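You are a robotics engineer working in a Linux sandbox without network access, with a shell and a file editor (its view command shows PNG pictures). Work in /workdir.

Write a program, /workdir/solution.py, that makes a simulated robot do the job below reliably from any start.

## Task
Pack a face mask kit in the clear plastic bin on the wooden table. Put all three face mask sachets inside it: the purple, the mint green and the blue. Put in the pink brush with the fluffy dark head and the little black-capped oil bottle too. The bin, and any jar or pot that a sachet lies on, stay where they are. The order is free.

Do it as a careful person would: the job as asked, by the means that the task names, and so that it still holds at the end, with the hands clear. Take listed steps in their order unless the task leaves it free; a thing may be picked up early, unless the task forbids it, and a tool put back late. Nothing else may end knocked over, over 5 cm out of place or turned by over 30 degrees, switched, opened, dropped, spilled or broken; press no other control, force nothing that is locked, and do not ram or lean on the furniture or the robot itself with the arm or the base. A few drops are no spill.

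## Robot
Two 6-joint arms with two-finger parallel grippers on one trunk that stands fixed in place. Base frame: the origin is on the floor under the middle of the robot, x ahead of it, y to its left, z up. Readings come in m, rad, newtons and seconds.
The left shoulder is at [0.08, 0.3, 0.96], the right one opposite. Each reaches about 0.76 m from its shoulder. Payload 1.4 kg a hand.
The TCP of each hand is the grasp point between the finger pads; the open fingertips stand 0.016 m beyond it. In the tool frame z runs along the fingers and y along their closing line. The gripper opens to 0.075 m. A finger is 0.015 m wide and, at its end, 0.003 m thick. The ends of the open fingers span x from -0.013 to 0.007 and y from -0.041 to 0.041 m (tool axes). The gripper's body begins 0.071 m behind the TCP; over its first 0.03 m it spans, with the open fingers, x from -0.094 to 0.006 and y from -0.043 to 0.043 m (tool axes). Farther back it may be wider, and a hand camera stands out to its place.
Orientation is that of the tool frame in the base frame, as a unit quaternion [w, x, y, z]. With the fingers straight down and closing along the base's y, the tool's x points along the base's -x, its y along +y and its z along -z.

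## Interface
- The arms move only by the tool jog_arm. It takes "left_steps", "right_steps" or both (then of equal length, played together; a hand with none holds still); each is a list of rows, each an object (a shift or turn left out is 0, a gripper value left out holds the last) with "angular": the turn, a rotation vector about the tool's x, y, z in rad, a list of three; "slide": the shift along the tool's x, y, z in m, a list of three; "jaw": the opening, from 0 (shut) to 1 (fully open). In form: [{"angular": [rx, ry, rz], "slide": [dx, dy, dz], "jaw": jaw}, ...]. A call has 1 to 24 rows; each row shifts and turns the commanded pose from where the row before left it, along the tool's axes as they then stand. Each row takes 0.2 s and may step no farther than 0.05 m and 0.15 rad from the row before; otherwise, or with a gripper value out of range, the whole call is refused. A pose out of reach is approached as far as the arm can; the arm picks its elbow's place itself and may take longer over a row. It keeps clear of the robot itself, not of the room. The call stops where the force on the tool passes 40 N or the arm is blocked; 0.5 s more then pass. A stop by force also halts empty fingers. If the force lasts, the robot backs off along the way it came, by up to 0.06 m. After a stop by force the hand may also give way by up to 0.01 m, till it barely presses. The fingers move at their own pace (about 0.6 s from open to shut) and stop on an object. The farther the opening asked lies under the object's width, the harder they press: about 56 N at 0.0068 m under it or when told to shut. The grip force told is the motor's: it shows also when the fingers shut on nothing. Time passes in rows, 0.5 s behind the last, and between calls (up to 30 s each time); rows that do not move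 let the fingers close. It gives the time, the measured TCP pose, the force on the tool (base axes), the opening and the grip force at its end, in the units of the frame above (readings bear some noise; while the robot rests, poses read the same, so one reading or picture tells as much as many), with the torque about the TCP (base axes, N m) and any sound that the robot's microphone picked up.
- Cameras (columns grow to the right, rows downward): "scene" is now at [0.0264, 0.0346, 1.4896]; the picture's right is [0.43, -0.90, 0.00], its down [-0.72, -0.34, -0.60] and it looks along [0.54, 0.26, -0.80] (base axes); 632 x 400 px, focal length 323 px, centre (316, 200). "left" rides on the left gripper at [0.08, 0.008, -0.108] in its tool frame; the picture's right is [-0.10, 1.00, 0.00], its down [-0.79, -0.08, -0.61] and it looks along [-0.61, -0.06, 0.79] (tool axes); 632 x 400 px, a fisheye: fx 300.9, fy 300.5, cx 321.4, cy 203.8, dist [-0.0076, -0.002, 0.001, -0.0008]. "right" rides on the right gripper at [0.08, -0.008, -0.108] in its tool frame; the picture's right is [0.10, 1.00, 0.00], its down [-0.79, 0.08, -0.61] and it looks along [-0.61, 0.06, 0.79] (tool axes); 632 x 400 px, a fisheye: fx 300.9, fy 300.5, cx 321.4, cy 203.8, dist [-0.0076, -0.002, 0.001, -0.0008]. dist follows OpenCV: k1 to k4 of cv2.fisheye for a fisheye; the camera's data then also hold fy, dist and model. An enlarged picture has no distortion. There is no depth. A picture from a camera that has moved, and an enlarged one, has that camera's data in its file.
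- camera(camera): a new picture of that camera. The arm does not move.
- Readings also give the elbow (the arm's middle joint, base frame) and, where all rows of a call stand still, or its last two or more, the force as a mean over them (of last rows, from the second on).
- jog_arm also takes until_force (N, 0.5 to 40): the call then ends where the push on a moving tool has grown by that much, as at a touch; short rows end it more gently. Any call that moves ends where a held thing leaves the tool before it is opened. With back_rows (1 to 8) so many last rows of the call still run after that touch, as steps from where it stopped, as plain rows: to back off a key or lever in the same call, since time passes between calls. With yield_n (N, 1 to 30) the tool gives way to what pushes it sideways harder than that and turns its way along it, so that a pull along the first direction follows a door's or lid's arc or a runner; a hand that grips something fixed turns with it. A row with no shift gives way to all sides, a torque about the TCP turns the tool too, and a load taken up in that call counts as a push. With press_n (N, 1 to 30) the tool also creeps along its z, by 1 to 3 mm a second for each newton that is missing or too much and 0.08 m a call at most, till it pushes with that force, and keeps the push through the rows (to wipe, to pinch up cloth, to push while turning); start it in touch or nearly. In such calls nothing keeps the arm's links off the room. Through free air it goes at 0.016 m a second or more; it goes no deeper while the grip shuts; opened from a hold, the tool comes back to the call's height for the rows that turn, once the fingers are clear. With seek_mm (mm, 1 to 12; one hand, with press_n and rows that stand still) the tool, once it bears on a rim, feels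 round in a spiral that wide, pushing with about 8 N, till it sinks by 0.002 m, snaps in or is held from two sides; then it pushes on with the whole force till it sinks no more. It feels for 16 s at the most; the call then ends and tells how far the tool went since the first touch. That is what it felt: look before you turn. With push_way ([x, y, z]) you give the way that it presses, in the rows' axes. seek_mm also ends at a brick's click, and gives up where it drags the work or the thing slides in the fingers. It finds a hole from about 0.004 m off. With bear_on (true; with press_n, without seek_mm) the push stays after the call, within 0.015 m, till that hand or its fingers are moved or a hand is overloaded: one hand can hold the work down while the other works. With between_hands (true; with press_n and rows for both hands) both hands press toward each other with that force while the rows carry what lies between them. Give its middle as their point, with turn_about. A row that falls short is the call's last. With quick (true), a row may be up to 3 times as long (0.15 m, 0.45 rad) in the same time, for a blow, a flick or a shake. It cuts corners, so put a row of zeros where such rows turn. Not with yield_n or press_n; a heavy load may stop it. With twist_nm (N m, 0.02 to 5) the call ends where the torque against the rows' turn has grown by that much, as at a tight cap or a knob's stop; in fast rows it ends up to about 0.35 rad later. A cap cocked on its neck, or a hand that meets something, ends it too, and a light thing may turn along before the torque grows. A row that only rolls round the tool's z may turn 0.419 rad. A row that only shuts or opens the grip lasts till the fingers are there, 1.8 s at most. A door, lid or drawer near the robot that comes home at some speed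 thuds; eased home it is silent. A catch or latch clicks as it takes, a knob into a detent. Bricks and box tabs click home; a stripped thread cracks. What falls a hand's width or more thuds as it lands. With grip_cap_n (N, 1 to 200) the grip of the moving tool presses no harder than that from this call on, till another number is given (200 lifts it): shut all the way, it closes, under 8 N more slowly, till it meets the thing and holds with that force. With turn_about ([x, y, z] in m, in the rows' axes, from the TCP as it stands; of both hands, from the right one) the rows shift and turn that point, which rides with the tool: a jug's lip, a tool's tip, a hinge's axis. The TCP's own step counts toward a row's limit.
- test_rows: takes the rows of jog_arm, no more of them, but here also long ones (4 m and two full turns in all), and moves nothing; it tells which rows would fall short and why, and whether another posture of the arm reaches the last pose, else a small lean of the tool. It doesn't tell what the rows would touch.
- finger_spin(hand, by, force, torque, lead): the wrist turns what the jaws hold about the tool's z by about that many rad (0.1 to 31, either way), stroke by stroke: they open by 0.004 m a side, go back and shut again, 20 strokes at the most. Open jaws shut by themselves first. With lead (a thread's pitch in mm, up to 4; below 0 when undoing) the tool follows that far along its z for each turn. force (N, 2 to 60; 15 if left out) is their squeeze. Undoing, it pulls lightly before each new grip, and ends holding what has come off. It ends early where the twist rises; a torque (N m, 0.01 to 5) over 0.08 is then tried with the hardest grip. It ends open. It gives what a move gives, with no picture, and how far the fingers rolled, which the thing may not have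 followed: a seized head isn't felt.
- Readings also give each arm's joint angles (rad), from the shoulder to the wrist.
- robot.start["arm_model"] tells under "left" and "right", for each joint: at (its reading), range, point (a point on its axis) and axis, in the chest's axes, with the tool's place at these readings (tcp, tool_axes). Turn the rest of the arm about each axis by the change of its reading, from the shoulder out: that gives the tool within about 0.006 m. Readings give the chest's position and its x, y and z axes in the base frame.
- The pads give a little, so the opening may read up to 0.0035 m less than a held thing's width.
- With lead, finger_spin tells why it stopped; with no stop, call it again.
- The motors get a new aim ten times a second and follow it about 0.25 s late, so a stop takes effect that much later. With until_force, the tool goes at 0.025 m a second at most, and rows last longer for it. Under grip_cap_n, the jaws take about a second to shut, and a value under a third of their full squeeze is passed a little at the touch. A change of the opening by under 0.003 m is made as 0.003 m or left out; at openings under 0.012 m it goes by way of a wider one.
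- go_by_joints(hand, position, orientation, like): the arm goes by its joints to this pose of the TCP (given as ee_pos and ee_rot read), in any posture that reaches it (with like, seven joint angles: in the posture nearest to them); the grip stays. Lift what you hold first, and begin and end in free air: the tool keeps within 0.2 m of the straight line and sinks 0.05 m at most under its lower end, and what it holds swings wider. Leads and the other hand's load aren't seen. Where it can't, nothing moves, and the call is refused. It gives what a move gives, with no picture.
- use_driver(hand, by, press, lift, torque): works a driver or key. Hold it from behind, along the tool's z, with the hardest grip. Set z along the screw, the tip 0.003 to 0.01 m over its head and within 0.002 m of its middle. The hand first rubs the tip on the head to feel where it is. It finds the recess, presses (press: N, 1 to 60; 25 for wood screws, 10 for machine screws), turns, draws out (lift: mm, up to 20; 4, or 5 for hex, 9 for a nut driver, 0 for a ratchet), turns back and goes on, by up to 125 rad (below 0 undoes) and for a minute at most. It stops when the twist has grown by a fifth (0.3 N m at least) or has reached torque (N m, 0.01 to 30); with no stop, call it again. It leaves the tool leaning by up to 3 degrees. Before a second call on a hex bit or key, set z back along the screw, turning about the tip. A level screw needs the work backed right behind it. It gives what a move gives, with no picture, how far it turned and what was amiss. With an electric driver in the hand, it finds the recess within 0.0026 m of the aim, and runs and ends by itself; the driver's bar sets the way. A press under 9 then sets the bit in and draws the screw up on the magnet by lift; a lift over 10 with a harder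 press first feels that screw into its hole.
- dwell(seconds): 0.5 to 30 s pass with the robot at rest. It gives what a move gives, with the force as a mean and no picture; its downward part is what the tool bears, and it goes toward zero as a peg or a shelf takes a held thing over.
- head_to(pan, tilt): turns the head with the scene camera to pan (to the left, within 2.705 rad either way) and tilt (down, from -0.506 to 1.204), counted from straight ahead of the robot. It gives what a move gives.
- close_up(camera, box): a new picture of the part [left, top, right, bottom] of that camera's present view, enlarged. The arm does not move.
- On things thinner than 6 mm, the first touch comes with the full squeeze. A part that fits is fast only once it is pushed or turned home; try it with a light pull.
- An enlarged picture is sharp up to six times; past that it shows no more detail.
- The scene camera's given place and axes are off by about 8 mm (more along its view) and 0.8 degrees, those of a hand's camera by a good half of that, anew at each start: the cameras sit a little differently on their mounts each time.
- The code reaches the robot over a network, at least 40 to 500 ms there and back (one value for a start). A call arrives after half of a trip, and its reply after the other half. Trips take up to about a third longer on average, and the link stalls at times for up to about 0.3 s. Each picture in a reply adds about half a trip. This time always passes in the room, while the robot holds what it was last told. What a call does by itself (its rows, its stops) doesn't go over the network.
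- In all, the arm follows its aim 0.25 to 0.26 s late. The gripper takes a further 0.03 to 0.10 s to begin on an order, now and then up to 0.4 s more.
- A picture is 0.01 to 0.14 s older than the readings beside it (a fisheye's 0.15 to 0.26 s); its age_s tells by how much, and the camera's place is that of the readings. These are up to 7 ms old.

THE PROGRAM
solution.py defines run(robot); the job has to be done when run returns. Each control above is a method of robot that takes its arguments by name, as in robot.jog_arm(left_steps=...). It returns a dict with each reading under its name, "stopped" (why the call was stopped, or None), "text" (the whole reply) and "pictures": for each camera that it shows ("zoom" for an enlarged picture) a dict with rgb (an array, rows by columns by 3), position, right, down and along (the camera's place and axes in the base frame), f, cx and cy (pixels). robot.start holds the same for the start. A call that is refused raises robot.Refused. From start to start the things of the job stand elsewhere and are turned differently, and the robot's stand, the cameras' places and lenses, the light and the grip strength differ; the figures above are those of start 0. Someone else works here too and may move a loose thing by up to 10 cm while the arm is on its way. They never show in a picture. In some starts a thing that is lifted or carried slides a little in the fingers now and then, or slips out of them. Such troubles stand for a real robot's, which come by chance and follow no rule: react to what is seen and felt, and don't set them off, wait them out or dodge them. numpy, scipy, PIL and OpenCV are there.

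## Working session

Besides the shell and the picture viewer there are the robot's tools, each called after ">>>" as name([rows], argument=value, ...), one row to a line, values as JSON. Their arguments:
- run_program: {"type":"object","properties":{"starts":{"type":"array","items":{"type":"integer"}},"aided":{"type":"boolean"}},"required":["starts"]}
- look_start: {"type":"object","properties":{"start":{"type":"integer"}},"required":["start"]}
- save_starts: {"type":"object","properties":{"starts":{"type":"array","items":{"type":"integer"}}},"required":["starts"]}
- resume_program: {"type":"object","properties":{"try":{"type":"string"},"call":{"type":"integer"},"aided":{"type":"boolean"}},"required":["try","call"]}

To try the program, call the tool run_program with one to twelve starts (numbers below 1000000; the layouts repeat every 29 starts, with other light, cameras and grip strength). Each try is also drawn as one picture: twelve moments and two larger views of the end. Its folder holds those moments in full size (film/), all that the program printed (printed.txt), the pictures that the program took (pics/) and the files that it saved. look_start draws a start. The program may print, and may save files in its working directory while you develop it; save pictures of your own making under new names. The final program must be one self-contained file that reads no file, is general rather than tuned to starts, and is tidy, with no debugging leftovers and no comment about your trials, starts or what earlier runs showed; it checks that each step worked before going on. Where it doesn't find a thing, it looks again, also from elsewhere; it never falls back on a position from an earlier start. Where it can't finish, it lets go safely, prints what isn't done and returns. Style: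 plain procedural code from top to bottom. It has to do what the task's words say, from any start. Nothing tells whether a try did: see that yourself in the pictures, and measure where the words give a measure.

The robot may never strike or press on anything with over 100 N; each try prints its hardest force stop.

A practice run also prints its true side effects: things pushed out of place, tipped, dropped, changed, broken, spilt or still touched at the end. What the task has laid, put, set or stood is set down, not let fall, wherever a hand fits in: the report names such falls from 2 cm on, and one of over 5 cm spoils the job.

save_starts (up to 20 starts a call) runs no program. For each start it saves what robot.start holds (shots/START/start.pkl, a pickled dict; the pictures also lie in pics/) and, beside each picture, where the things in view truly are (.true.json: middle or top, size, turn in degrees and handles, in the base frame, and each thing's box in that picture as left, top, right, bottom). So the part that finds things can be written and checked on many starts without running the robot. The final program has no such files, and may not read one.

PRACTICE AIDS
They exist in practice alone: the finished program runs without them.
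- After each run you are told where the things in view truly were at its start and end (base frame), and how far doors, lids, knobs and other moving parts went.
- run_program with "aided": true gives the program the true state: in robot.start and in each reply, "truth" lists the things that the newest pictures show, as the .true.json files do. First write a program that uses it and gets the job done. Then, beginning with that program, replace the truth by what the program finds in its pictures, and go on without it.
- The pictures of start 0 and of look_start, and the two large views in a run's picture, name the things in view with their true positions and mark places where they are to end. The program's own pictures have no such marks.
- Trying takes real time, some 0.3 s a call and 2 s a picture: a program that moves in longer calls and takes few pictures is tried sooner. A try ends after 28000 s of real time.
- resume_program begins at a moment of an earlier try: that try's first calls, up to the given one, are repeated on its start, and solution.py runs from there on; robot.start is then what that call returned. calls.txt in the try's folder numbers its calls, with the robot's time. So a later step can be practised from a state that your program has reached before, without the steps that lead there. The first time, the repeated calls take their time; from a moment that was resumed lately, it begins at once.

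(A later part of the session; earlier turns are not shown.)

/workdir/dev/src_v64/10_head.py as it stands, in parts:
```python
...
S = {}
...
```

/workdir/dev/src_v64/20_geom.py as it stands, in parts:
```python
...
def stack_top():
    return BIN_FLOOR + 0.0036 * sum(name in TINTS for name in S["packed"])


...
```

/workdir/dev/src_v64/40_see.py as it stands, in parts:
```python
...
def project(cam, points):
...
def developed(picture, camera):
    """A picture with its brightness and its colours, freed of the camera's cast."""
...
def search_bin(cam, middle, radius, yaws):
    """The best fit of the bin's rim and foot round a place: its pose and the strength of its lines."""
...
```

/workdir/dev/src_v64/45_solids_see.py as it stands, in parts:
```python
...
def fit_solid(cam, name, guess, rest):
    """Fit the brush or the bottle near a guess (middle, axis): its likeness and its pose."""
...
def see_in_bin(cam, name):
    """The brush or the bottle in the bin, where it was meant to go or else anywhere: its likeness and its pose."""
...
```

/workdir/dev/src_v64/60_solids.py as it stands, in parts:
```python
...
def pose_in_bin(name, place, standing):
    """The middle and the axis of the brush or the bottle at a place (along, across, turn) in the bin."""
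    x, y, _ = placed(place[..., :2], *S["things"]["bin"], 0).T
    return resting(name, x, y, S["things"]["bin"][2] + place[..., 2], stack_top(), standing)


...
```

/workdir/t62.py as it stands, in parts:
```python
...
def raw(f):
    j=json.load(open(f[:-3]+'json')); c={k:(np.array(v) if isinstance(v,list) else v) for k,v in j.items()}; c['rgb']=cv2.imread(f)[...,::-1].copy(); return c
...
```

View /workdir/m.png

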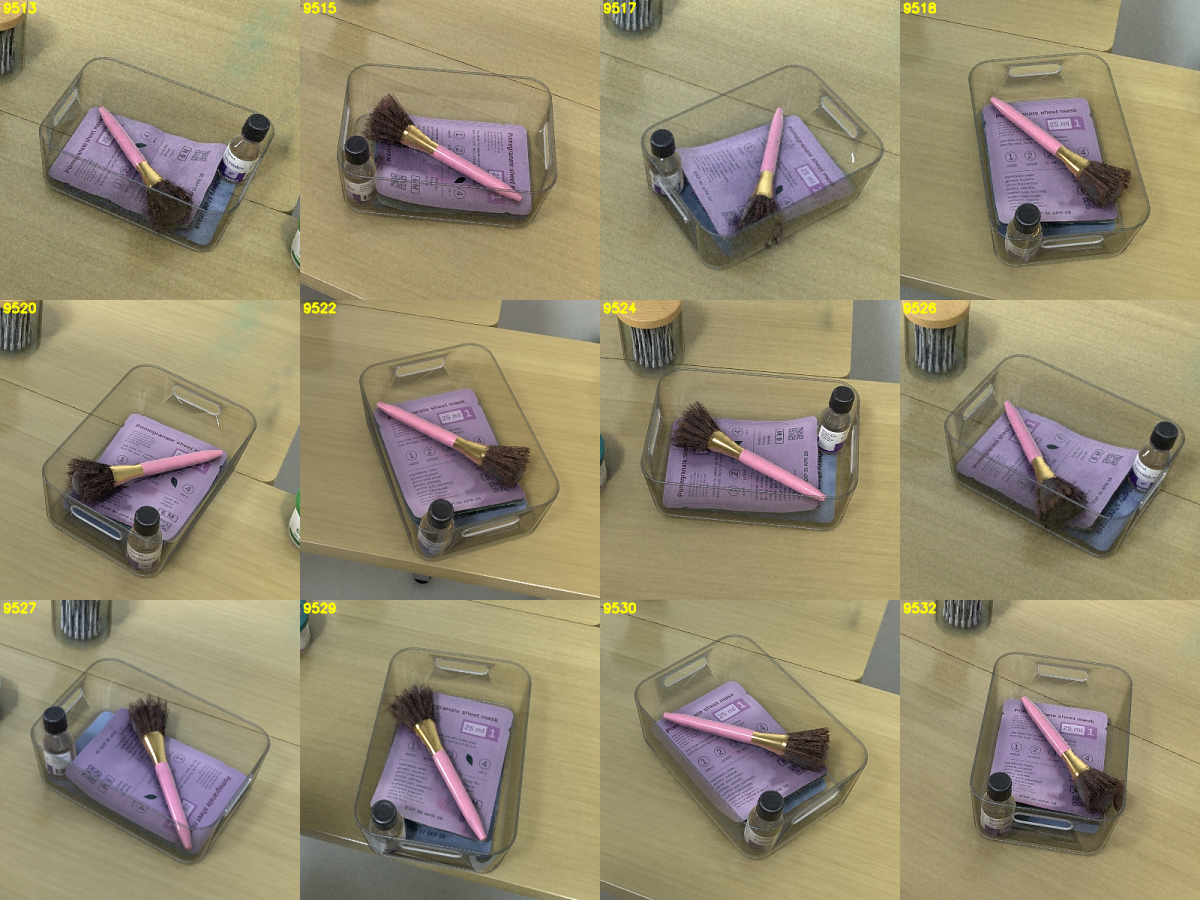

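```bash
cd /workdir && cat > t74.py <<'E'
import glob,numpy as np,cv2
from t62 import M,S,raw
r='runs/064_start9529/pics/'
S['cast']={}; M.developed(raw(r+'008_scene.png'),'scene'); print(S['cast'])
ims=[]
for n in (162,271,327):
    cam=M.developed(raw(f'{r}{n}_zoom.png'),'scene')
    pose,lines=M.search_bin(cam,np.array([0.361,0.084]),0.03,np.radians(5+np.arange(-12,13,2)))
    S['things']={'bin':pose}; S['packed']={'blue'}; S['meant']={'bottle':M.pose_in_bin('bottle',np.array([-0.077,0.043,0]),True)}
    print(n,pose,S['meant'],M.see_in_bin(cam,'bottle'),M.fit_solid(cam,'cap',S['meant']['bottle'],M.stack_top()))
    u,v=M.project(cam,S['meant']['bottle'][0]+[0,0,0.02]).astype(int)
    c=lambda im:cv2.resize(cv2.copyMakeBorder(im,100,100,100,100,0)[v+30:v+170,u+30:u+170],(330,330))
    ims.append(np.hstack([c(np.clip(cam['rgb'][...,::-1]*1.6,0,255).astype(np.uint8)),c(cv2.cvtColor((cam['black']*255).astype(np.uint8),8))]))
    if n==162: full=cv2.resize(cam['rgb'][...,::-1],(660,330))
cv2.imwrite('m.png',np.vstack([np.hstack([full,ims[0]]),np.hstack(ims[1:])]))
E
python3 t74.py
```

```text
{'scene': array([ 0.003, -0.027])}
162 [0.356 0.086 0.089] {'bottle': (array([0.276, 0.121, 0.848]), array([0., 0., 1.]))} (np.float64(0.32311224142050976), (array([0.263, 0.119, 0.848]), array([0., 0., 1.]))) (np.float64(0.3182496495642944), (array([0.263, 0.119, 0.848]), array([0., 0., 1.])))
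271 [0.356 0.086 0.096] {'bottle': (array([0.276, 0.121, 0.848]), array([0., 0., 1.]))} (np.float64(0.7221539913949336), (array([0.264, 0.12 , 0.848]), array([0., 0., 1.]))) (np.float64(0.7221539913949336), (array([0.264, 0.12 , 0.848]), array([0., 0., 1.])))
327 [0.356 0.086 0.096] {'bottle': (array([0.276, 0.121, 0.848]), array([0., 0., 1.]))} (np.float64(0.6944591552019119), (array([0.263, 0.121, 0.848]), array([0., 0., 1.]))) (np.float64(0.6944591552019119), (array([0.263, 0.121, 0.848]), array([0., 0., 1.])))
```

View /workdir/m.png

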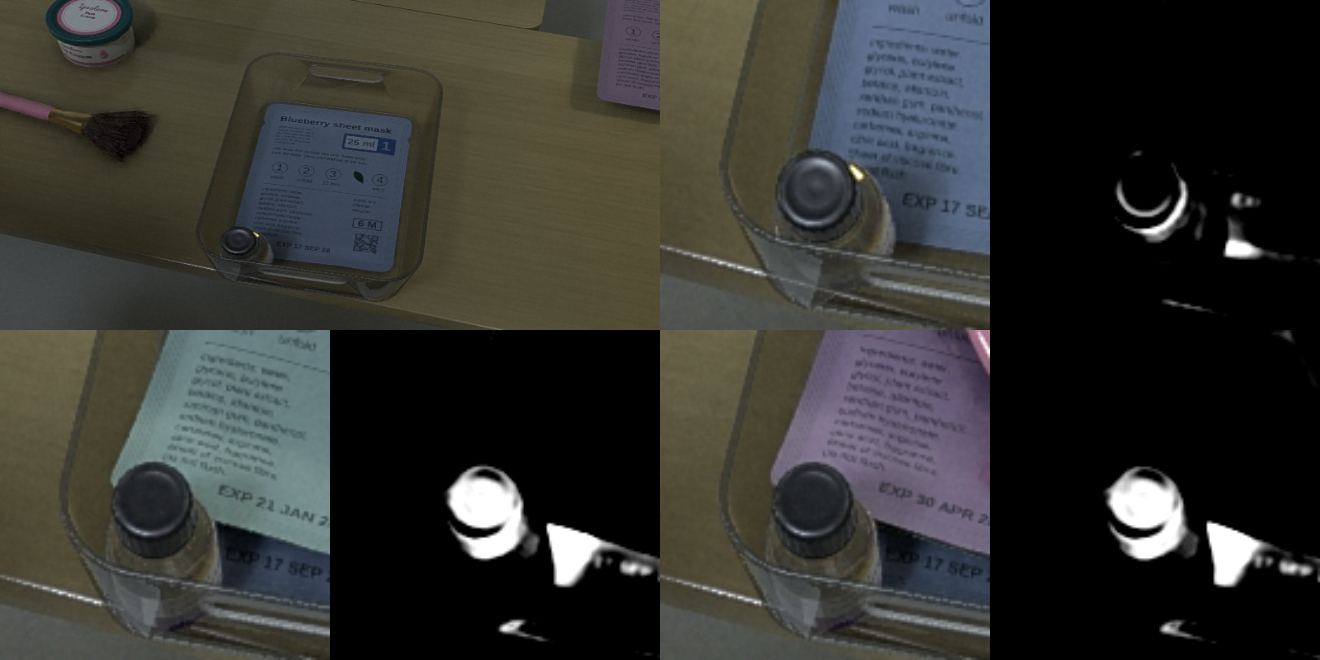

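```bash
cd /workdir && cmp solution.py dev/solution_v64.py && wc -l solution.py src/*.py && cat t74.py && grep -n "def " solution.py | head -150
```

```text
  1588 solution.py
    47 src/10_head.py
   205 src/20_geom.py
   119 src/30_move.py
   449 src/40_see.py
   146 src/45_solids_see.py
   117 src/50_plan.py
   129 src/60_solids.py
   147 src/65_survey.py
   229 src/70_job.py
  3176 total
import glob,numpy as np,cv2
from t62 import M,S,raw
r='runs/064_start9529/pics/'
S['cast']={}; M.developed(raw(r+'008_scene.png'),'scene'); print(S['cast'])
ims=[]
for n in (162,271,327):
    cam=M.developed(raw(f'{r}{n}_zoom.png'),'scene')
    pose,lines=M.search_bin(cam,np.array([0.361,0.084]),0.03,np.radians(5+np.arange(-12,13,2)))
    S['things']={'bin':pose}; S['packed']={'blue'}; S['meant']={'bottle':M.pose_in_bin('bottle',np.array([-0.077,0.043,0]),True)}
    print(n,pose,S['meant'],M.see_in_bin(cam,'bottle'),M.fit_solid(cam,'cap',S['meant']['bottle'],M.stack_top()))
    u,v=M.project(cam,S['meant']['bottle'][0]+[0,0,0.02]).astype(int)
    c=lambda im:cv2.resize(cv2.copyMakeBorder(im,100,100,100,100,0)[v+30:v+170,u+30:u+170],(330,330))
    ims.append(np.hstack([c(np.clip(cam['rgb'][...,::-1]*1.6,0,255).astype(np.uint8)),c(cv2.cvtColor((cam['black']*255).astype(np.uint8),8))]))
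    if n==162: full=cv2.resize(cam['rgb'][...,::-1],(660,330))
cv2.imwrite('m.png',np.vstack([np.hstack([full,ims[0]]),np.hstack(ims[1:])]))
50:def rot(vector):
54:def rotvec(matrix):
58:def heading(yaw):
62:def frame(yaw, pitch=0.0):
69:def placed(points, x, y, yaw, z):
76:def local(points, x, y, yaw):
82:def outline(half_x, half_y, corner, step=0.005):
93:def rect_distance(u, v, half_x, half_y, corner):
98:def prism_distance(side, height):
102:def segment_distance(points, a, b):
109:def shoulder(hand):
113:def chain(hand, q):
118:    def link(angle):
132:def true_pose(hand, q):
139:def solve(hand, tcp, axes):
163:def hand_spheres(gap):
180:def stack_top():
184:def obstacle_distance(points, skip=(), floor=TABLE):
207:def capsules(name, thing):
216:def clearance(hand, q, gap, skip=(), tips_free=False):
234:def rate(hand, tcp, axes, gap, skip=(), tips_free=False):
247:def tightness(room, margin):
255:def joints(hand):
259:def tool(hand):
263:def gap_of(hand):
267:def jog(hand, rows, **options):
278:def set_gap(hand, gap):
282:def follow(hand, q, speed, **options):
297:def straight(hand, tcps, axes, speed=0.1, **options):
310:def settle(hand, tcp, axes, within=0.002):
319:def creep_down(hand, tcp):
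333:def load_points(tcp, axes, load):
347:def swing(hand, goal, load=None, room=0.03):
366:def park(hand):
382:def project(cam, points):
394:def rays(cam, pixels):
407:def on_plane(cam, pixels, z):
412:def read_at(image, pixels):
417:def shifted(cam, shift, turn, about):
422:def remounted(cam, fix):
428:def arm_corrected(hand, cam, q, fix):
434:def colour_cast(tints):
442:def developed(picture, camera):
455:def aim_head(point):
465:def zoom(point, half, raw=False):
483:def closer(cam, point, half, raw=False):
488:def hand_picture(hand, raw=False):
507:def blobs(mask, least=20):
514:def opened(mask, size=3):
518:def in_reach(point):
524:def colour_map(cam, name):
533:def sachet_edges(cam, inside, sachet, reach):
560:def edge_misfit(cam, sachet, edges):
565:def fit_sachet(cam, name, guess, height_play):
578:def shows_corner(cam, sachet, edges):
584:def sachet_guesses(cam, name, z):
597:def find_sachet(name, cam, raw=False):
611:def calibrate_head(sightings):
616:    def fit(poses, height_play):
617:        def misfit(x):
637:def match_sachets(hand, raw):
644:    def moved(x):
647:    def overlap(x):
665:def fit_arm(hand):
669:    def misfit(x):
682:def viewing_postures(hand, targets, count, rng):
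702:def swing_to_nearest(hand, postures):
707:def calibrate_arm(hand):
726:def ridge_maps(cam):
734:def plane_ridges(cam, maps, points):
744:def line_strength(curve, metric, yaw):
751:def bin_lines(cam, maps, pose):
753:    def strength(points, turn, z):
756:    def sides(shape, z):
768:def bin_votes(levels, turned, yaw, step):
786:def search_bin(cam, middle, radius, yaws):
807:def find_bin(cam):
814:def measure_bin(rough):
823:def marks(lengths, radius, first, last, count):
844:def add_solid_colours(cam):
846:    def around(image):
851:    def ramp(value, low, high):
864:def likeness(cam, name, middles, axes):
882:def resting(name, x, y, yaw, rest, standing):
890:def fit_solid(cam, name, guess, rest):
903:def solid_guesses(cam, name):
922:def on_wood(cam, point):
928:def behind_jar(cam, point):
934:def see_on_table(cam, name):
946:def see_in_bin(cam, name):
976:def pinch_axes(skew, sign):
982:def hanging(pitch):
989:def pick_path(sachet, end, pitch, grip):
1001:def bottle_corner(end):
1009:def lay_path(end, flip, twist, first_pitch, last_pitch, height, grip):
1034:def best_lay(hand, grip):
1036:    def cheapest(ways, part):
1054:def draw_out_path(hand, tcp, axes, end):
1062:def plan_sachet(name, limit=np.inf):
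1093:def top_grip(yaw, lean, sign):
1100:def tip_depth(axes, gap):
1106:def take_path(name, yaw, tilt, grip):
1117:def pose_in_bin(name, place, standing):
1123:def set_down_path(load, place, roll):
1135:def solid_load(name, grip, tcp, axes):
1144:def corner_places():
1158:def bin_places(name):
1172:def best_take(hand, name, grip):
1184:def best_set_down(hand, load, places):
1194:def plan_solid(name, places):
1220:def in_bin(point, margin=0.0):
1224:def first_look():
1250:def place_sachet(name, view):
1272:def place_solid(name, view):
1290:def place_bin(view):
1302:def place_thing(name, view):
1306:def survey(names):
1323:def search_by_hand(name):
1335:def floor_change(before, after):
1343:def still_there(name, place, seen):
1351:def check_bin():
1367:def shut(hand, squeeze):
1371:def holds(hand, name):
1375:def check_hold(hand, name):
1380:def carry(hand, load, tcp, axes):
1386:def withdraw(hand):
1399:def take_sachet(name, hand, grip, pick):
1423:def lay_sachet(hand, load):
1439:def take_solid(name, hand, grip):
1464:def set_solid_down(hand, load):
1483:def stand_aside(hand, load):
1490:def deliver(hand, load):
1515:def pack_solid(name):
1524:def pack_sachet(name):
1532:def prepare():
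1545:def next_thing(tries):
1553:def pack_kit():
1575:def run(robot):
```

```bash
cd /workdir && sed -n 1,380p solution.py
```

```text
"""Pack three face mask sachets, a brush and an oil bottle into the clear bin.

The head camera and both arms are first calibrated on the sachets, whose size is known.
Each sachet is pinched by an overhanging end and draped into the bin. The bottle goes
into a corner after the first one, as its weight would crumple a stack of them, and the
brush is laid on top.
"""
import itertools

import cv2
import numpy as np
from scipy.optimize import least_squares, minimize
from scipy.spatial.transform import Rotation

# The things of the job, in the order of packing, and their measures (m).
KIT = {"blue": "blue sachet", "bottle": "oil bottle", "mint": "mint green sachet",
       "purple": "purple sachet", "brush": "brush"}
TABLE = 0.8
SACHET_HALF = (0.079, 0.0575)
SACHET_THICK = 0.005
SACHET_HEIGHTS = (0.856, 0.898)          # lying on a jar, on the pot
SUPPORT_RADIUS = 0.037
BIN_RIM = (0.1012, 0.0718, 0.023)        # half length, half width, corner radius
BIN_FOOT = (0.0942, 0.0638, 0.016)
BIN_TOP = 0.875
BIN_FLOOR = 0.803
BOTTLE_RADIUS = 0.016
BOTTLE_HEIGHT = 0.083

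# The arms (m, rad).
SIDE = {"left": 1.0, "right": -1.0}
LIMITS = np.array([[-2.583, 3.019], [-1.536, 2.059], [0.42, 3.054],
                   [-1.536, 1.536], [0.035, 3.107], [-2.059, 2.059]])
UPPER_ARM, FOREARM, ELBOW_BEND, WRIST, TOOL_Z, TOOL_X = 0.2639, 0.2523, 0.2404, 0.074, 0.1663, 0.0439
PARK = {"left": np.array([-1.3, -0.3, 2.0, 0.6, 1.57, 0.0]),
        "right": np.array([-0.5, -0.3, 2.0, 0.6, 1.57, 0.0])}
FULL_GAP = 0.075
UP = np.array([0.0, 0.0, 1.0])

# What is known of the robot and the table while the job runs.
S = {}


class Failed(Exception):
    """A step did not work."""


# ---------------------------------------------------------------- geometry

def rot(vector):
    return Rotation.from_rotvec(vector).as_matrix()


def rotvec(matrix):
    return Rotation.from_matrix(matrix).as_rotvec()


def heading(yaw):
    return np.stack([np.cos(yaw), np.sin(yaw), 0.0 * np.asarray(yaw)], -1)


def frame(yaw, pitch=0.0):
    """Axes (ahead, left, up) of a direction that dips by pitch."""
    ahead = heading(yaw) * np.cos(pitch) - UP * np.sin(pitch)
    left = heading(yaw + np.pi / 2)
    return np.column_stack([ahead, left, heading(yaw) * np.sin(pitch) + UP * np.cos(pitch)])


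def placed(points, x, y, yaw, z):
    """Points of a flat shape, laid at a place on a level plane."""
    c, s = np.cos(yaw), np.sin(yaw)
    u, v = points[..., 0], points[..., 1]
    return np.stack([x + c * u - s * v, y + s * u + c * v, z + 0.0 * u], -1)


def local(points, x, y, yaw):
    c, s = np.cos(yaw), np.sin(yaw)
    u, v = points[..., 0] - x, points[..., 1] - y
    return c * u + s * v, c * v - s * u


def outline(half_x, half_y, corner, step=0.005):
    """Points on the straight sides of a rounded rectangle, and their outward normals."""
    points, normals = [], []
    for k, (c, s) in enumerate([(1, 0), (0, 1), (-1, 0), (0, -1)]):
        out, along = (half_y, half_x - corner) if k % 2 else (half_x, half_y - corner)
        t = np.linspace(-along, along, int(2 * along / step) + 1)
        points.append(np.column_stack([out * c - t * s, out * s + t * c]))
        normals.append(np.tile([float(c), float(s)], (len(t), 1)))
    return np.vstack(points), np.vstack(normals)


def rect_distance(u, v, half_x, half_y, corner):
    a, b = np.abs(u) - half_x + corner, np.abs(v) - half_y + corner
    return np.hypot(np.maximum(a, 0), np.maximum(b, 0)) + np.minimum(np.maximum(a, b), 0) - corner


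def prism_distance(side, height):
    return np.hypot(np.maximum(side, 0), np.maximum(height, 0)) + np.minimum(np.maximum(side, height), 0)


def segment_distance(points, a, b):
    t = np.clip(((points - a) * (b - a)).sum(-1) / ((b - a) ** 2).sum(-1), 0, 1)
    return np.linalg.norm(points - a - t[..., None] * (b - a), axis=-1)


# ---------------------------------------------------------------- kinematics

def shoulder(hand):
    return np.array([0.06, 0.3 * SIDE[hand], 0.96])


def chain(hand, q):
    """TCP, tool axes, elbow, wrist and the wrist's yaw axis at joint angles q."""
    side, q = SIDE[hand], np.asarray(q, float)
    out, across = heading(-side * q[..., 0]), heading(np.pi / 2 - side * q[..., 0])

    def link(angle):
        return np.sin(angle)[..., None] * out + np.cos(angle)[..., None] * UP

    elbow = shoulder(hand) + 0.02 * out + UPPER_ARM * link(q[..., 1])
    wrist = elbow + FOREARM * link(q[..., 1] + q[..., 2] - ELBOW_BEND)
    dip = q[..., 1] + q[..., 2] + q[..., 3]
    yaw, roll = (side * (q[..., 4] - np.pi / 2))[..., None], (-side * q[..., 5])[..., None]
    axis = link(dip + np.pi / 2)
    z = np.cos(yaw) * link(dip) + np.sin(yaw) * across
    x = np.cos(roll) * axis + np.sin(roll) * np.cross(z, axis)
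    tcp = wrist + WRIST * link(dip) + TOOL_Z * z + TOOL_X * x
    return tcp, np.stack([x, np.cross(z, x), z], -1), elbow, wrist, axis


def true_pose(hand, q):
    """Where the tool really is when the joints read q."""
    fix = S["arm_fix"][hand]
    tcp, axes = chain(hand, q + fix[:6])[:2]
    return tcp + fix[6:9], axes


def solve(hand, tcp, axes):
    """Joint readings that put the tool really at a pose, and their least distance from a limit."""
    side, fix = SIDE[hand], S["arm_fix"][hand]
    x, z = axes[..., 0], axes[..., 2]
    w = tcp - fix[6:9] - TOOL_Z * z - TOOL_X * x - shoulder(hand)
    turn = np.arctan2(w[..., 1], w[..., 0])
    out, across = heading(turn), heading(turn + np.pi / 2)
    dip = np.arctan2((z * out).sum(-1), z[..., 2])
    r = np.hypot(w[..., 0], w[..., 1]) - 0.02 - WRIST * np.sin(dip)
    h = w[..., 2] - WRIST * np.cos(dip)
    stretch = (r * r + h * h - UPPER_ARM ** 2 - FOREARM ** 2) / (2 * UPPER_ARM * FOREARM)
    bend = np.arccos(np.clip(stretch, -1, 1))
    lift = np.arctan2(r, h) - np.arctan2(FOREARM * np.sin(bend), UPPER_ARM + FOREARM * np.cos(bend))
    pitch = (dip - lift - bend - ELBOW_BEND + np.pi) % (2 * np.pi) - np.pi
    axis = np.cos(dip)[..., None] * out - np.sin(dip)[..., None] * UP
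    roll = np.arctan2((np.cross(axis, x) * z).sum(-1), (axis * x).sum(-1))
    yaw = np.arcsin(np.clip((z * across).sum(-1), -1, 1))
    q = np.stack([-side * turn, lift, bend + ELBOW_BEND, pitch, np.pi / 2 + side * yaw, -side * roll], -1) - fix[:6]
    margin = np.minimum(q - LIMITS[:, 0], LIMITS[:, 1] - q).min(-1)
    return q, np.minimum(margin, np.where(np.abs(stretch) > 1, -1.0, 9.0))


# ---------------------------------------------------------------- clearance

def hand_spheres(gap):
    """The gripper as spheres (x, y, z, radius) in the tool frame."""
    depth = [-0.068, -0.056, -0.047, -0.037, -0.017, 0.0, 0.014]
    width = [-0.098, -0.098, -0.07, -0.054, -0.033, -0.018, -0.008]
    thick = [0.028, 0.028, 0.024, 0.019, 0.008, 0.005, 0.003]
    spheres = []
    for z in np.linspace(-0.066, 0.014, 11):
        far = np.interp(z, depth, width)
        for x, s in itertools.product(np.linspace(far, 0.007, int((0.007 - far) / 0.02) + 2), (1, -1)):
            spheres.append([x, s * (gap / 2 + np.interp(z, depth, thick)), z, 0.0])
    for x, y in itertools.product(np.linspace(-0.088, -0.007, 6), (-0.036, 0.0, 0.036)):
        spheres.append([x, y, -0.084, 0.014])
    spheres += [[-0.045, 0, z, 0.032] for z in (-0.11, -0.13, -0.15, -0.17)]
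    spheres += [[x, 0, -0.13, 0.009] for x in (0.0, 0.02, 0.04, 0.06)]
    return np.array(spheres + [[-0.09, 0, -0.108, 0.016], [0.08, 0, -0.122, 0.023]])


def stack_top():
    return BIN_FLOOR + 0.0036 * sum(name in TINTS for name in S["packed"])


def obstacle_distance(points, skip=(), floor=TABLE):
    """Distance of points from the table and the things on it."""
    z = points[..., 2]
    distance = z - floor
    for name, thing in S["things"].items():
        if name in skip:
            continue
        if name == "bin":
            u, v = local(points, *thing)
            taper = 0.1 * np.clip(BIN_TOP - z, 0, None)
            d = prism_distance(np.abs(rect_distance(u, v, *BIN_RIM) + taper) - 0.002, z - BIN_TOP)
        elif name == "brush" or name == "bottle":
            d = np.min([segment_distance(points, a, b) - r for a, b, r in capsules(name, thing)], 0)
        elif name.endswith("support"):
            side = np.hypot(points[..., 0] - thing[0], points[..., 1] - thing[1]) - SUPPORT_RADIUS
            d = prism_distance(side, z - thing[2])
        else:
            side = rect_distance(*local(points, *thing[:3]), *SACHET_HALF, 0.003)
            d = prism_distance(side, np.abs(z - thing[3]) - 0.003)
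        distance = np.minimum(distance, d)
    return distance


def capsules(name, thing):
    """The brush or the bottle, given by its middle and its axis, as capsules."""
    middle, axis = thing
    if name == "brush":
        return [(middle - 0.08 * axis, middle + 0.04 * axis, 0.008),
                (middle + 0.05 * axis, middle + 0.072 * axis, 0.017)]
    return [(middle - 0.028 * axis, middle + 0.028 * axis, BOTTLE_RADIUS)]


def clearance(hand, q, gap, skip=(), tips_free=False):
    """Least distance of the arm from the things, the table and itself, for each row of q."""
    fix = S["arm_fix"][hand]
    tcp, axes, elbow, wrist, axis = chain(hand, q + fix[:6])
    spheres = hand_spheres(gap)
    points = tcp[..., None, :] + np.einsum("...ij,kj->...ki", axes, spheres[:, :3])
    if tips_free:
        points[..., spheres[:, 2] > -0.005, 2] += 0.014
    knuckle = tcp - TOOL_Z * axes[..., 2] - TOOL_X * axes[..., 0]
    links = np.stack([knuckle - 0.04 * axis, (knuckle + wrist) / 2, wrist, (2 * wrist + elbow) / 3], -2)
    radii = np.r_[spheres[:, 3], 0.038, 0.04, 0.048, 0.042]
    room = (obstacle_distance(np.concatenate([points, links], -2) + fix[6:9], skip) - radii).min(-1)
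    foot = shoulder(hand)
    own = np.minimum(segment_distance(points[..., -12:, :], foot, elbow[..., None, :]) - 0.05,
                     segment_distance(points[..., -12:, :], foot, foot - 0.12 * UP) - 0.07)
    return np.minimum(room, (own - spheres[-12:, 3]).min(-1))


def rate(hand, tcp, axes, gap, skip=(), tips_free=False):
    """For candidate paths (one a row): their least clearance and least joint margin."""
    q, margin = solve(hand, tcp, axes)
    margin = margin.min(1)
    margin[np.abs(np.diff(q, axis=1)).max((1, 2), initial=0) > 1.2] = -1
    room = np.full(len(q), -1.0)
    good = np.flatnonzero(margin > 0.02)
    for part in np.array_split(good, len(good) // 100 + 1):
        if len(part):
            room[part] = clearance(hand, q[part], gap, skip, tips_free).min(1)
    return room, margin


def tightness(room, margin):
    """The cost of a small clearance or joint margin."""
    cost = 3 * np.clip(1 - room / 0.014, 0, None) ** 2 + 1.5 * np.clip(1 - margin / 0.2, 0, None) ** 2
    return np.where((room > 0.002) & (margin > 0.02), cost, np.inf)


# ---------------------------------------------------------------- moving

def joints(hand):
    return np.delete(S["reading"][hand + "_joint angles"], 2)


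def tool(hand):
    return true_pose(hand, joints(hand))


def gap_of(hand):
    return S["reading"][hand + "_finger_gap"]


def jog(hand, rows, **options):
    """Play rows on one arm; raises Failed where the robot stops them."""
    for i in range(0, len(rows), 24):
        try:
            S["reading"] = S["robot"].jog_arm(**{hand + "_steps": rows[i:i + 24]}, **options)
        except S["robot"].Refused as refusal:
            raise Failed(f"a move was refused: {refusal}")
        if S["reading"]["stopped"]:
            raise Failed(S["reading"]["stopped"])


def set_gap(hand, gap):
    jog(hand, [{"jaw": float(np.clip(gap / FULL_GAP, 0, 1))}])


def follow(hand, q, speed, **options):
    """Move along a dense list of joint readings, easing in and out."""
    tcp, axes = chain(hand, q)[:2]
    shift = np.linalg.norm(np.diff(tcp, axis=0), axis=1)
    turn = np.linalg.norm(rotvec(axes[:-1].transpose(0, 2, 1) @ axes[1:]), axis=1)
    length = np.r_[0, np.cumsum(np.maximum(shift / (0.2 * speed), turn / 0.125) + 1e-9)]
    pace = np.ones(int(np.ceil(length[-1])))
    if len(pace) > 3:
        pace = np.r_[0.3, 0.7, pace[2:], 0.7, 0.3]
    stops = np.r_[0, np.cumsum(pace)] * length[-1] / pace.sum()
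    tcp, axes = chain(hand, np.column_stack([np.interp(stops, length, joint) for joint in q.T]))[:2]
    jog(hand, [{"slide": (a.T @ (p1 - p0)).tolist(), "angular": rotvec(a.T @ b).tolist()}
               for p0, p1, a, b in zip(tcp, tcp[1:], axes, axes[1:])], **options)


def straight(hand, tcps, axes, speed=0.1, **options):
    """Move the tool on straight lines through true poses."""
    poses = [tool(hand)] + list(zip(np.reshape(tcps, (-1, 3)), np.reshape(axes, (-1, 3, 3))))
    t = np.linspace(0, 1, 21)[1:, None]
    path = [joints(hand)[None]]
    for (p0, a), (p1, b) in zip(poses, poses[1:]):
        path.append(solve(hand, p0 + t * (p1 - p0), a @ rot(t * rotvec(a.T @ b)))[0])
    path = np.clip(np.vstack(path), LIMITS[:, 0] - 0.02, LIMITS[:, 1] + 0.02)
    if np.abs(np.diff(path, axis=0)).max() > 0.4:
        raise Failed("no straight way there")
    follow(hand, path, speed, **options)


def settle(hand, tcp, axes, within=0.002):
    """Take out what the soft joints have left between the tool and its aim."""
    for _ in range(3):
        at, turned = tool(hand)
        if np.linalg.norm(at - tcp) < within and np.linalg.norm(rotvec(turned.T @ axes)) < 0.02:
            break
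        straight(hand, tcp, axes)


def creep_down(hand, tcp):
    """Sink to a pose in ever shorter steps; end early where the load stands on something."""
    for _ in range(20):
        at, turned = tool(hand)
        left = at[2] - tcp[2]
        if left < 0.0007:
            break
        step = np.clip(0.4 * left, 0.0015, 0.008)
        aside = np.clip(0.5 * (tcp - at), -step / 2, step / 2) * [1, 1, 0]
        jog(hand, [{"slide": ((aside - step * UP) @ turned).tolist()}])
        if tool(hand)[0][2] > at[2] - 0.4 * step and S["reading"][hand + "_contact_force"][2] > 5:
            break


def load_points(tcp, axes, load):
    """Points of a carried thing in the room; a sachet's free part droops."""
    if load["name"] not in TINTS:
        return tcp[:, None] + np.einsum("nij,kj->nki", axes, load["points"])
    skew, sign, offset = load["grip"]
    held = axes @ pinch_axes(skew, sign).T
    along, across, face = held[..., 0], held[..., 1], held[..., 2]
    droop = DROOP * np.arctan2(-face[:, 2], -along[:, 2])
    angle = droop[:, None, None] * (1 - (1 - (np.arange(8) + 0.5) / 8) ** 3)[:, None]
    line = np.cumsum(np.cos(angle) * along[:, None] + np.sin(angle) * face[:, None], 1) * FREE_LENGTH / 8
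    return np.concatenate([tcp[:, None] + line + (v - offset) * across[:, None]
                           for v in np.linspace(-SACHET_HALF[1], SACHET_HALF[1], 5)], 1)


def swing(hand, goal, load=None, room=0.03):
    """Go to joint readings on an arc that is high enough to clear everything."""
    start = joints(hand)
    t = np.linspace(0, 1, 41)[:, None]
    gap = gap_of(hand)
    best = (-np.inf, None)
    for rise in np.arange(0, 0.9, 0.06):
        bump = rise * np.minimum(1, 2 * np.sin(np.pi * t)) * np.array([0, 1, 0, 0, 0, 0])
        path = start + (goal - start) * t - bump
        free = clearance(hand, path, gap)
        if load:
            free = np.minimum(free, obstacle_distance(load_points(*true_pose(hand, path), load)).min(1))
        wanted = np.minimum(np.minimum(free[0] + 0.15 * t[:, 0], free[-1] + 0.15 * (1 - t[:, 0])), room)
        best = max(best, ((free - wanted).min() - 0.002 * rise, path), key=lambda option: option[0])
        if best[0] > -0.004:
            break
    follow(hand, best[1], 0.13 if load else 0.22)


def park(hand):
    """Fold the arm to its side, out of the head camera's way."""
    if np.abs(joints(hand) - PARK[hand]).max() > 0.1:
        swing(hand, PARK[hand])


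# ---------------------------------------------------------------- cameras

# Colours as (log red/green, log blue/green).
TINTS = {"blue": np.array([-0.165, 0.23]), "mint": np.array([-0.18, 0.0]), "purple": np.array([0.125, 0.215])}
GREY = np.array([-0.06, 0.01])
WOOD = np.array([0.053, -0.285])
PINK = np.array([0.34, 0.18])
SACHET_EDGE, SACHET_NORMAL = outline(*SACHET_HALF, 0.012)
```

```bash
cd /workdir && sed -n 818,975p solution.py
```

```text
    return (pose, close) if np.sort(lines[:2].ravel())[2:].mean() > 0.7 else None


# ---------------------------------------------------------------- seeing the brush and the bottle

def marks(lengths, radius, first, last, count):
    """Points (along, sideways, towards the camera) on arcs round an axis; angles in degrees."""
    angles = np.radians(np.linspace(first, last, count))
    return np.array([[s, radius * np.sin(a), radius * np.cos(a)] for s in lengths for a in angles])


HANDLE, TUFT, BODY = np.linspace(-0.072, 0.0, 10), np.linspace(0.054, 0.076, 4), np.linspace(-0.038, 0.004, 6)
CAP_MARKS = (np.vstack([marks([0.027], 0.009, -90, 90, 7), marks([0.039], 0.009, 0, 330, 12)]),
             np.vstack([marks([0.021], 0.0155, -90, 90, 7), marks([0.044], 0.0155, 90, 270, 7)]))
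# For each thing: a colour, its weight, points that have it and points that have not.
TEMPLATES = {
    "brush": [("pink", 0.5, marks(HANDLE, 0.007, -35, 35, 3), marks(HANDLE, 0.0105, -90, 90, 2)),
              ("pink", 0.2, marks([-0.083, -0.08, 0.002, 0.005], 0.002, 0, 0, 1),
               marks([-0.096, -0.093, 0.013, 0.016], 0.002, 0, 0, 1)),
              ("tuft", 0.3, marks(TUFT, 0.012, -50, 50, 3), marks([0.02, 0.03, -0.11, -0.13], 0.008, -20, 20, 2))],
    "bottle": [("black", 0.5, *CAP_MARKS),
               ("glass", 0.3, marks(BODY, 0.013, -90, 90, 5), marks(BODY, 0.0205, -90, 90, 2)),
               ("glass", 0.2, marks([-0.038], 0.012, -70, 70, 7), marks([-0.046], 0.02, -70, 70, 7))],
    "cap": [("black", 1.0, *CAP_MARKS)]}


def add_solid_colours(cam):
    """Give a picture maps, from 0 to 1, of the colours of the brush and the bottle."""
    def around(image):
        small = cv2.resize(image.clip(0, 255).astype(np.uint8), None, fx=0.25, fy=0.25, interpolation=cv2.INTER_AREA)
        typical = cv2.medianBlur(cv2.dilate(small, np.ones((5, 5), np.uint8)), 31)
        return cv2.resize(typical, image.shape[::-1]).astype(np.float32)

    def ramp(value, low, high):
        return np.clip((value - low) / (high - low), 0, 1).astype(np.float32)

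    light = cam["light"] / (around(cam["light"]) + 1)
    red, blue = cam["tint"][..., 0], cam["tint"][..., 1]

    cam["pink"] = ramp(red, 0.19, 0.27) * ramp(red, 0.6, 0.5) * ramp(np.abs(blue - PINK[1]), 0.24, 0.14) \
        * ramp(light, 0.3, 0.45)
    cam["tuft"] = ramp(light, 0.62, 0.45) * ramp(red, 0.0, 0.1) * ramp(blue, -0.35, -0.2)
    cam["black"] = ramp(light, 0.56, 0.4) * ramp(red, 0.2, 0.1)
    cam["glass"] = ramp(blue + np.maximum(around(-500 * blue) / 500, 0.2), 0.04, 0.09)


def likeness(cam, name, middles, axes):
    """From about 0 to 1: how well the picture shows the brush or the bottle at each of these poses."""
    side = np.cross(axes, middles - cam["position"]) + 1e-9
    side /= np.linalg.norm(side, axis=1, keepdims=True)
    front = np.cross(axes, side)
    if name != "brush":
        front *= np.sign(((cam["position"] - middles) * axes).sum(1))[:, None]
    frames = np.stack([axes, side, front], 1)
    score = 0
    for colour, weight, *groups in TEMPLATES[name]:
        for sign, points in zip((1, -1), groups):
            pixels = project(cam, middles[:, None] + points @ frames)
            seen = read_at(cam["free"], pixels) > 0
            values = np.where(seen, read_at(cam[colour], pixels), 0.5)
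            score = score + sign * weight * np.average(values, 1, np.where(seen, 1.0, 0.4))
    return score


def resting(name, x, y, yaw, rest, standing):
    """Middles and axes of the brush or the bottle as it rests on a surface."""
    if standing:
        return np.stack([x, y, 0 * x + rest + BOTTLE_HEIGHT / 2], -1), 0 * heading(yaw) + UP
    height, slope = (0.01, 0.065) if name == "brush" else (BOTTLE_RADIUS, 0.0)
    return np.stack([x, y, 0 * x + rest + height], -1), heading(yaw) + slope * UP


def fit_solid(cam, name, guess, rest):
    """Fit the brush or the bottle near a guess (middle, axis): its likeness and its pose."""
    middle, axis = guess
    standing = axis[2] > 0.7
    pose = np.array([middle[0], middle[1], np.arctan2(axis[1], axis[0])])
    steps = np.array(list(itertools.product(range(-4, 5), range(-4, 5), [0] if standing else range(-3, 4))), float)
    for size in (0.003, 0.001):
        trials = pose + steps * [size, size, 15 * size]
        score = likeness(cam, name, *resting(name, *trials.T, rest, standing))
        pose = trials[score > score.max() - 0.02].mean(0)
    return score.max(), resting(name, *pose, rest, standing)


def solid_guesses(cam, name):
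    """Poses in which a pink patch could be the brush's handle, or a black one the bottle's cap."""
    mask = opened(cam["pink" if name == "brush" else "black"] * cam["free"] > 0.5, 2)
    for pixels in blobs(cv2.morphologyEx(mask, cv2.MORPH_CLOSE, np.ones((5, 5))), 30):
        points = on_plane(cam, pixels, TABLE + 0.012)
        x, y, _ = points.mean(0)
        axis = np.linalg.svd(points - points.mean(0), full_matrices=False)[2][0]
        length = np.ptp(points @ axis)
        if name == "brush" and 0.03 < length < 0.2:
            yaw = np.repeat(np.arctan2(axis[1], axis[0]) + np.array([0, np.pi]), 17)
            out = np.tile(np.linspace(0.0, 0.08, 17), 2)
            yield resting(name, x + out * np.cos(yaw), y + out * np.sin(yaw), yaw, TABLE, False)
        elif name == "bottle" and 0.015 < length < 0.08:
            yaw = np.radians(np.arange(0, 360, 10))
            yield resting(name, x - 0.0325 * np.cos(yaw), y - 0.0325 * np.sin(yaw), yaw, TABLE, False)
            cap = on_plane(cam, pixels.mean(0)[None], TABLE + 0.074)
            yield resting(name, cap[:, 0], cap[:, 1], yaw[:1], TABLE, True)


def on_wood(cam, point):
    """Whether the table's top shows round a point."""
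    ring = project(cam, np.r_[point[:2], TABLE] + 0.04 * heading(np.linspace(0, 2 * np.pi, 24)))
    return (np.linalg.norm(read_at(cam["tint"], ring) - WOOD, axis=1) < 0.17).mean() > 0.3


def behind_jar(cam, point):
    """Whether a jar or the pot stands in the line of sight to a point."""
    sight = np.linspace(point, cam["position"], 150)
    return obstacle_distance(sight, [name for name in S["things"] if not name.endswith("support")]).min() < -0.005


def see_on_table(cam, name):
    """The best sighting of the brush or the bottle on the table: its likeness and its pose."""
    add_solid_colours(cam)
    sightings = [(0.0, None)]
    for middles, axes in solid_guesses(cam, name):
        score = likeness(cam, name, middles, axes)
        middle, axis = middles[score.argmax()], axes[score.argmax()]
        if score.max() > 0.25 and in_reach(middle) and on_wood(cam, middle) and not behind_jar(cam, middle):
            sightings.append(fit_solid(cam, name, (middle, axis), TABLE))
    return max(sightings, key=lambda sighting: sighting[0])


def see_in_bin(cam, name):
    """The brush or the bottle in the bin, where it was meant to go or else anywhere: its likeness and its pose."""
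    add_solid_colours(cam)
    template, half = ("brush", 0.065) if name == "brush" else ("cap", 0.035)
    meant = S["meant"][name]
    score, pose = fit_solid(cam, template, meant, stack_top())
    if score > (0.7 if name == "brush" else 0.5) and in_bin(pose[0]):
        return score, pose
    grid = np.dstack(np.meshgrid(np.arange(-0.092, 0.093, 0.004), np.arange(-0.06, 0.061, 0.004))).reshape(-1, 2)
    x, y, _ = placed(grid, *S["things"]["bin"], 0).T
    ways = [(yaw, False) for yaw in np.radians(range(0, 360, 6))] + [(0.0, True)] * (name == "bottle")
    sightings = []
    for yaw, standing in ways:
        middles, axes = resting(name, x, y, 0 * x + yaw, stack_top(), standing)
        inside = in_bin(middles + half * axes) & in_bin(middles - half * axes)
        score = likeness(cam, template, middles[inside], axes[inside])
        score += 0.35 * axes[0] @ meant[1] if name == "bottle" else 0
        sightings.append((score.max(), (middles[inside][score.argmax()], axes[0])))
    return fit_solid(cam, template, max(sightings, key=lambda sighting: sighting[0])[1], stack_top())


# ---------------------------------------------------------------- planning for sachets

PINCH_DEPTH = 0.015      # from the sachet's edge to the TCP
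PINCH_GAP = 0.034
RELEASE_GAP = 0.016
FREE_LENGTH = 2 * SACHET_HALF[0] - PINCH_DEPTH
DROOP = 0.6
```

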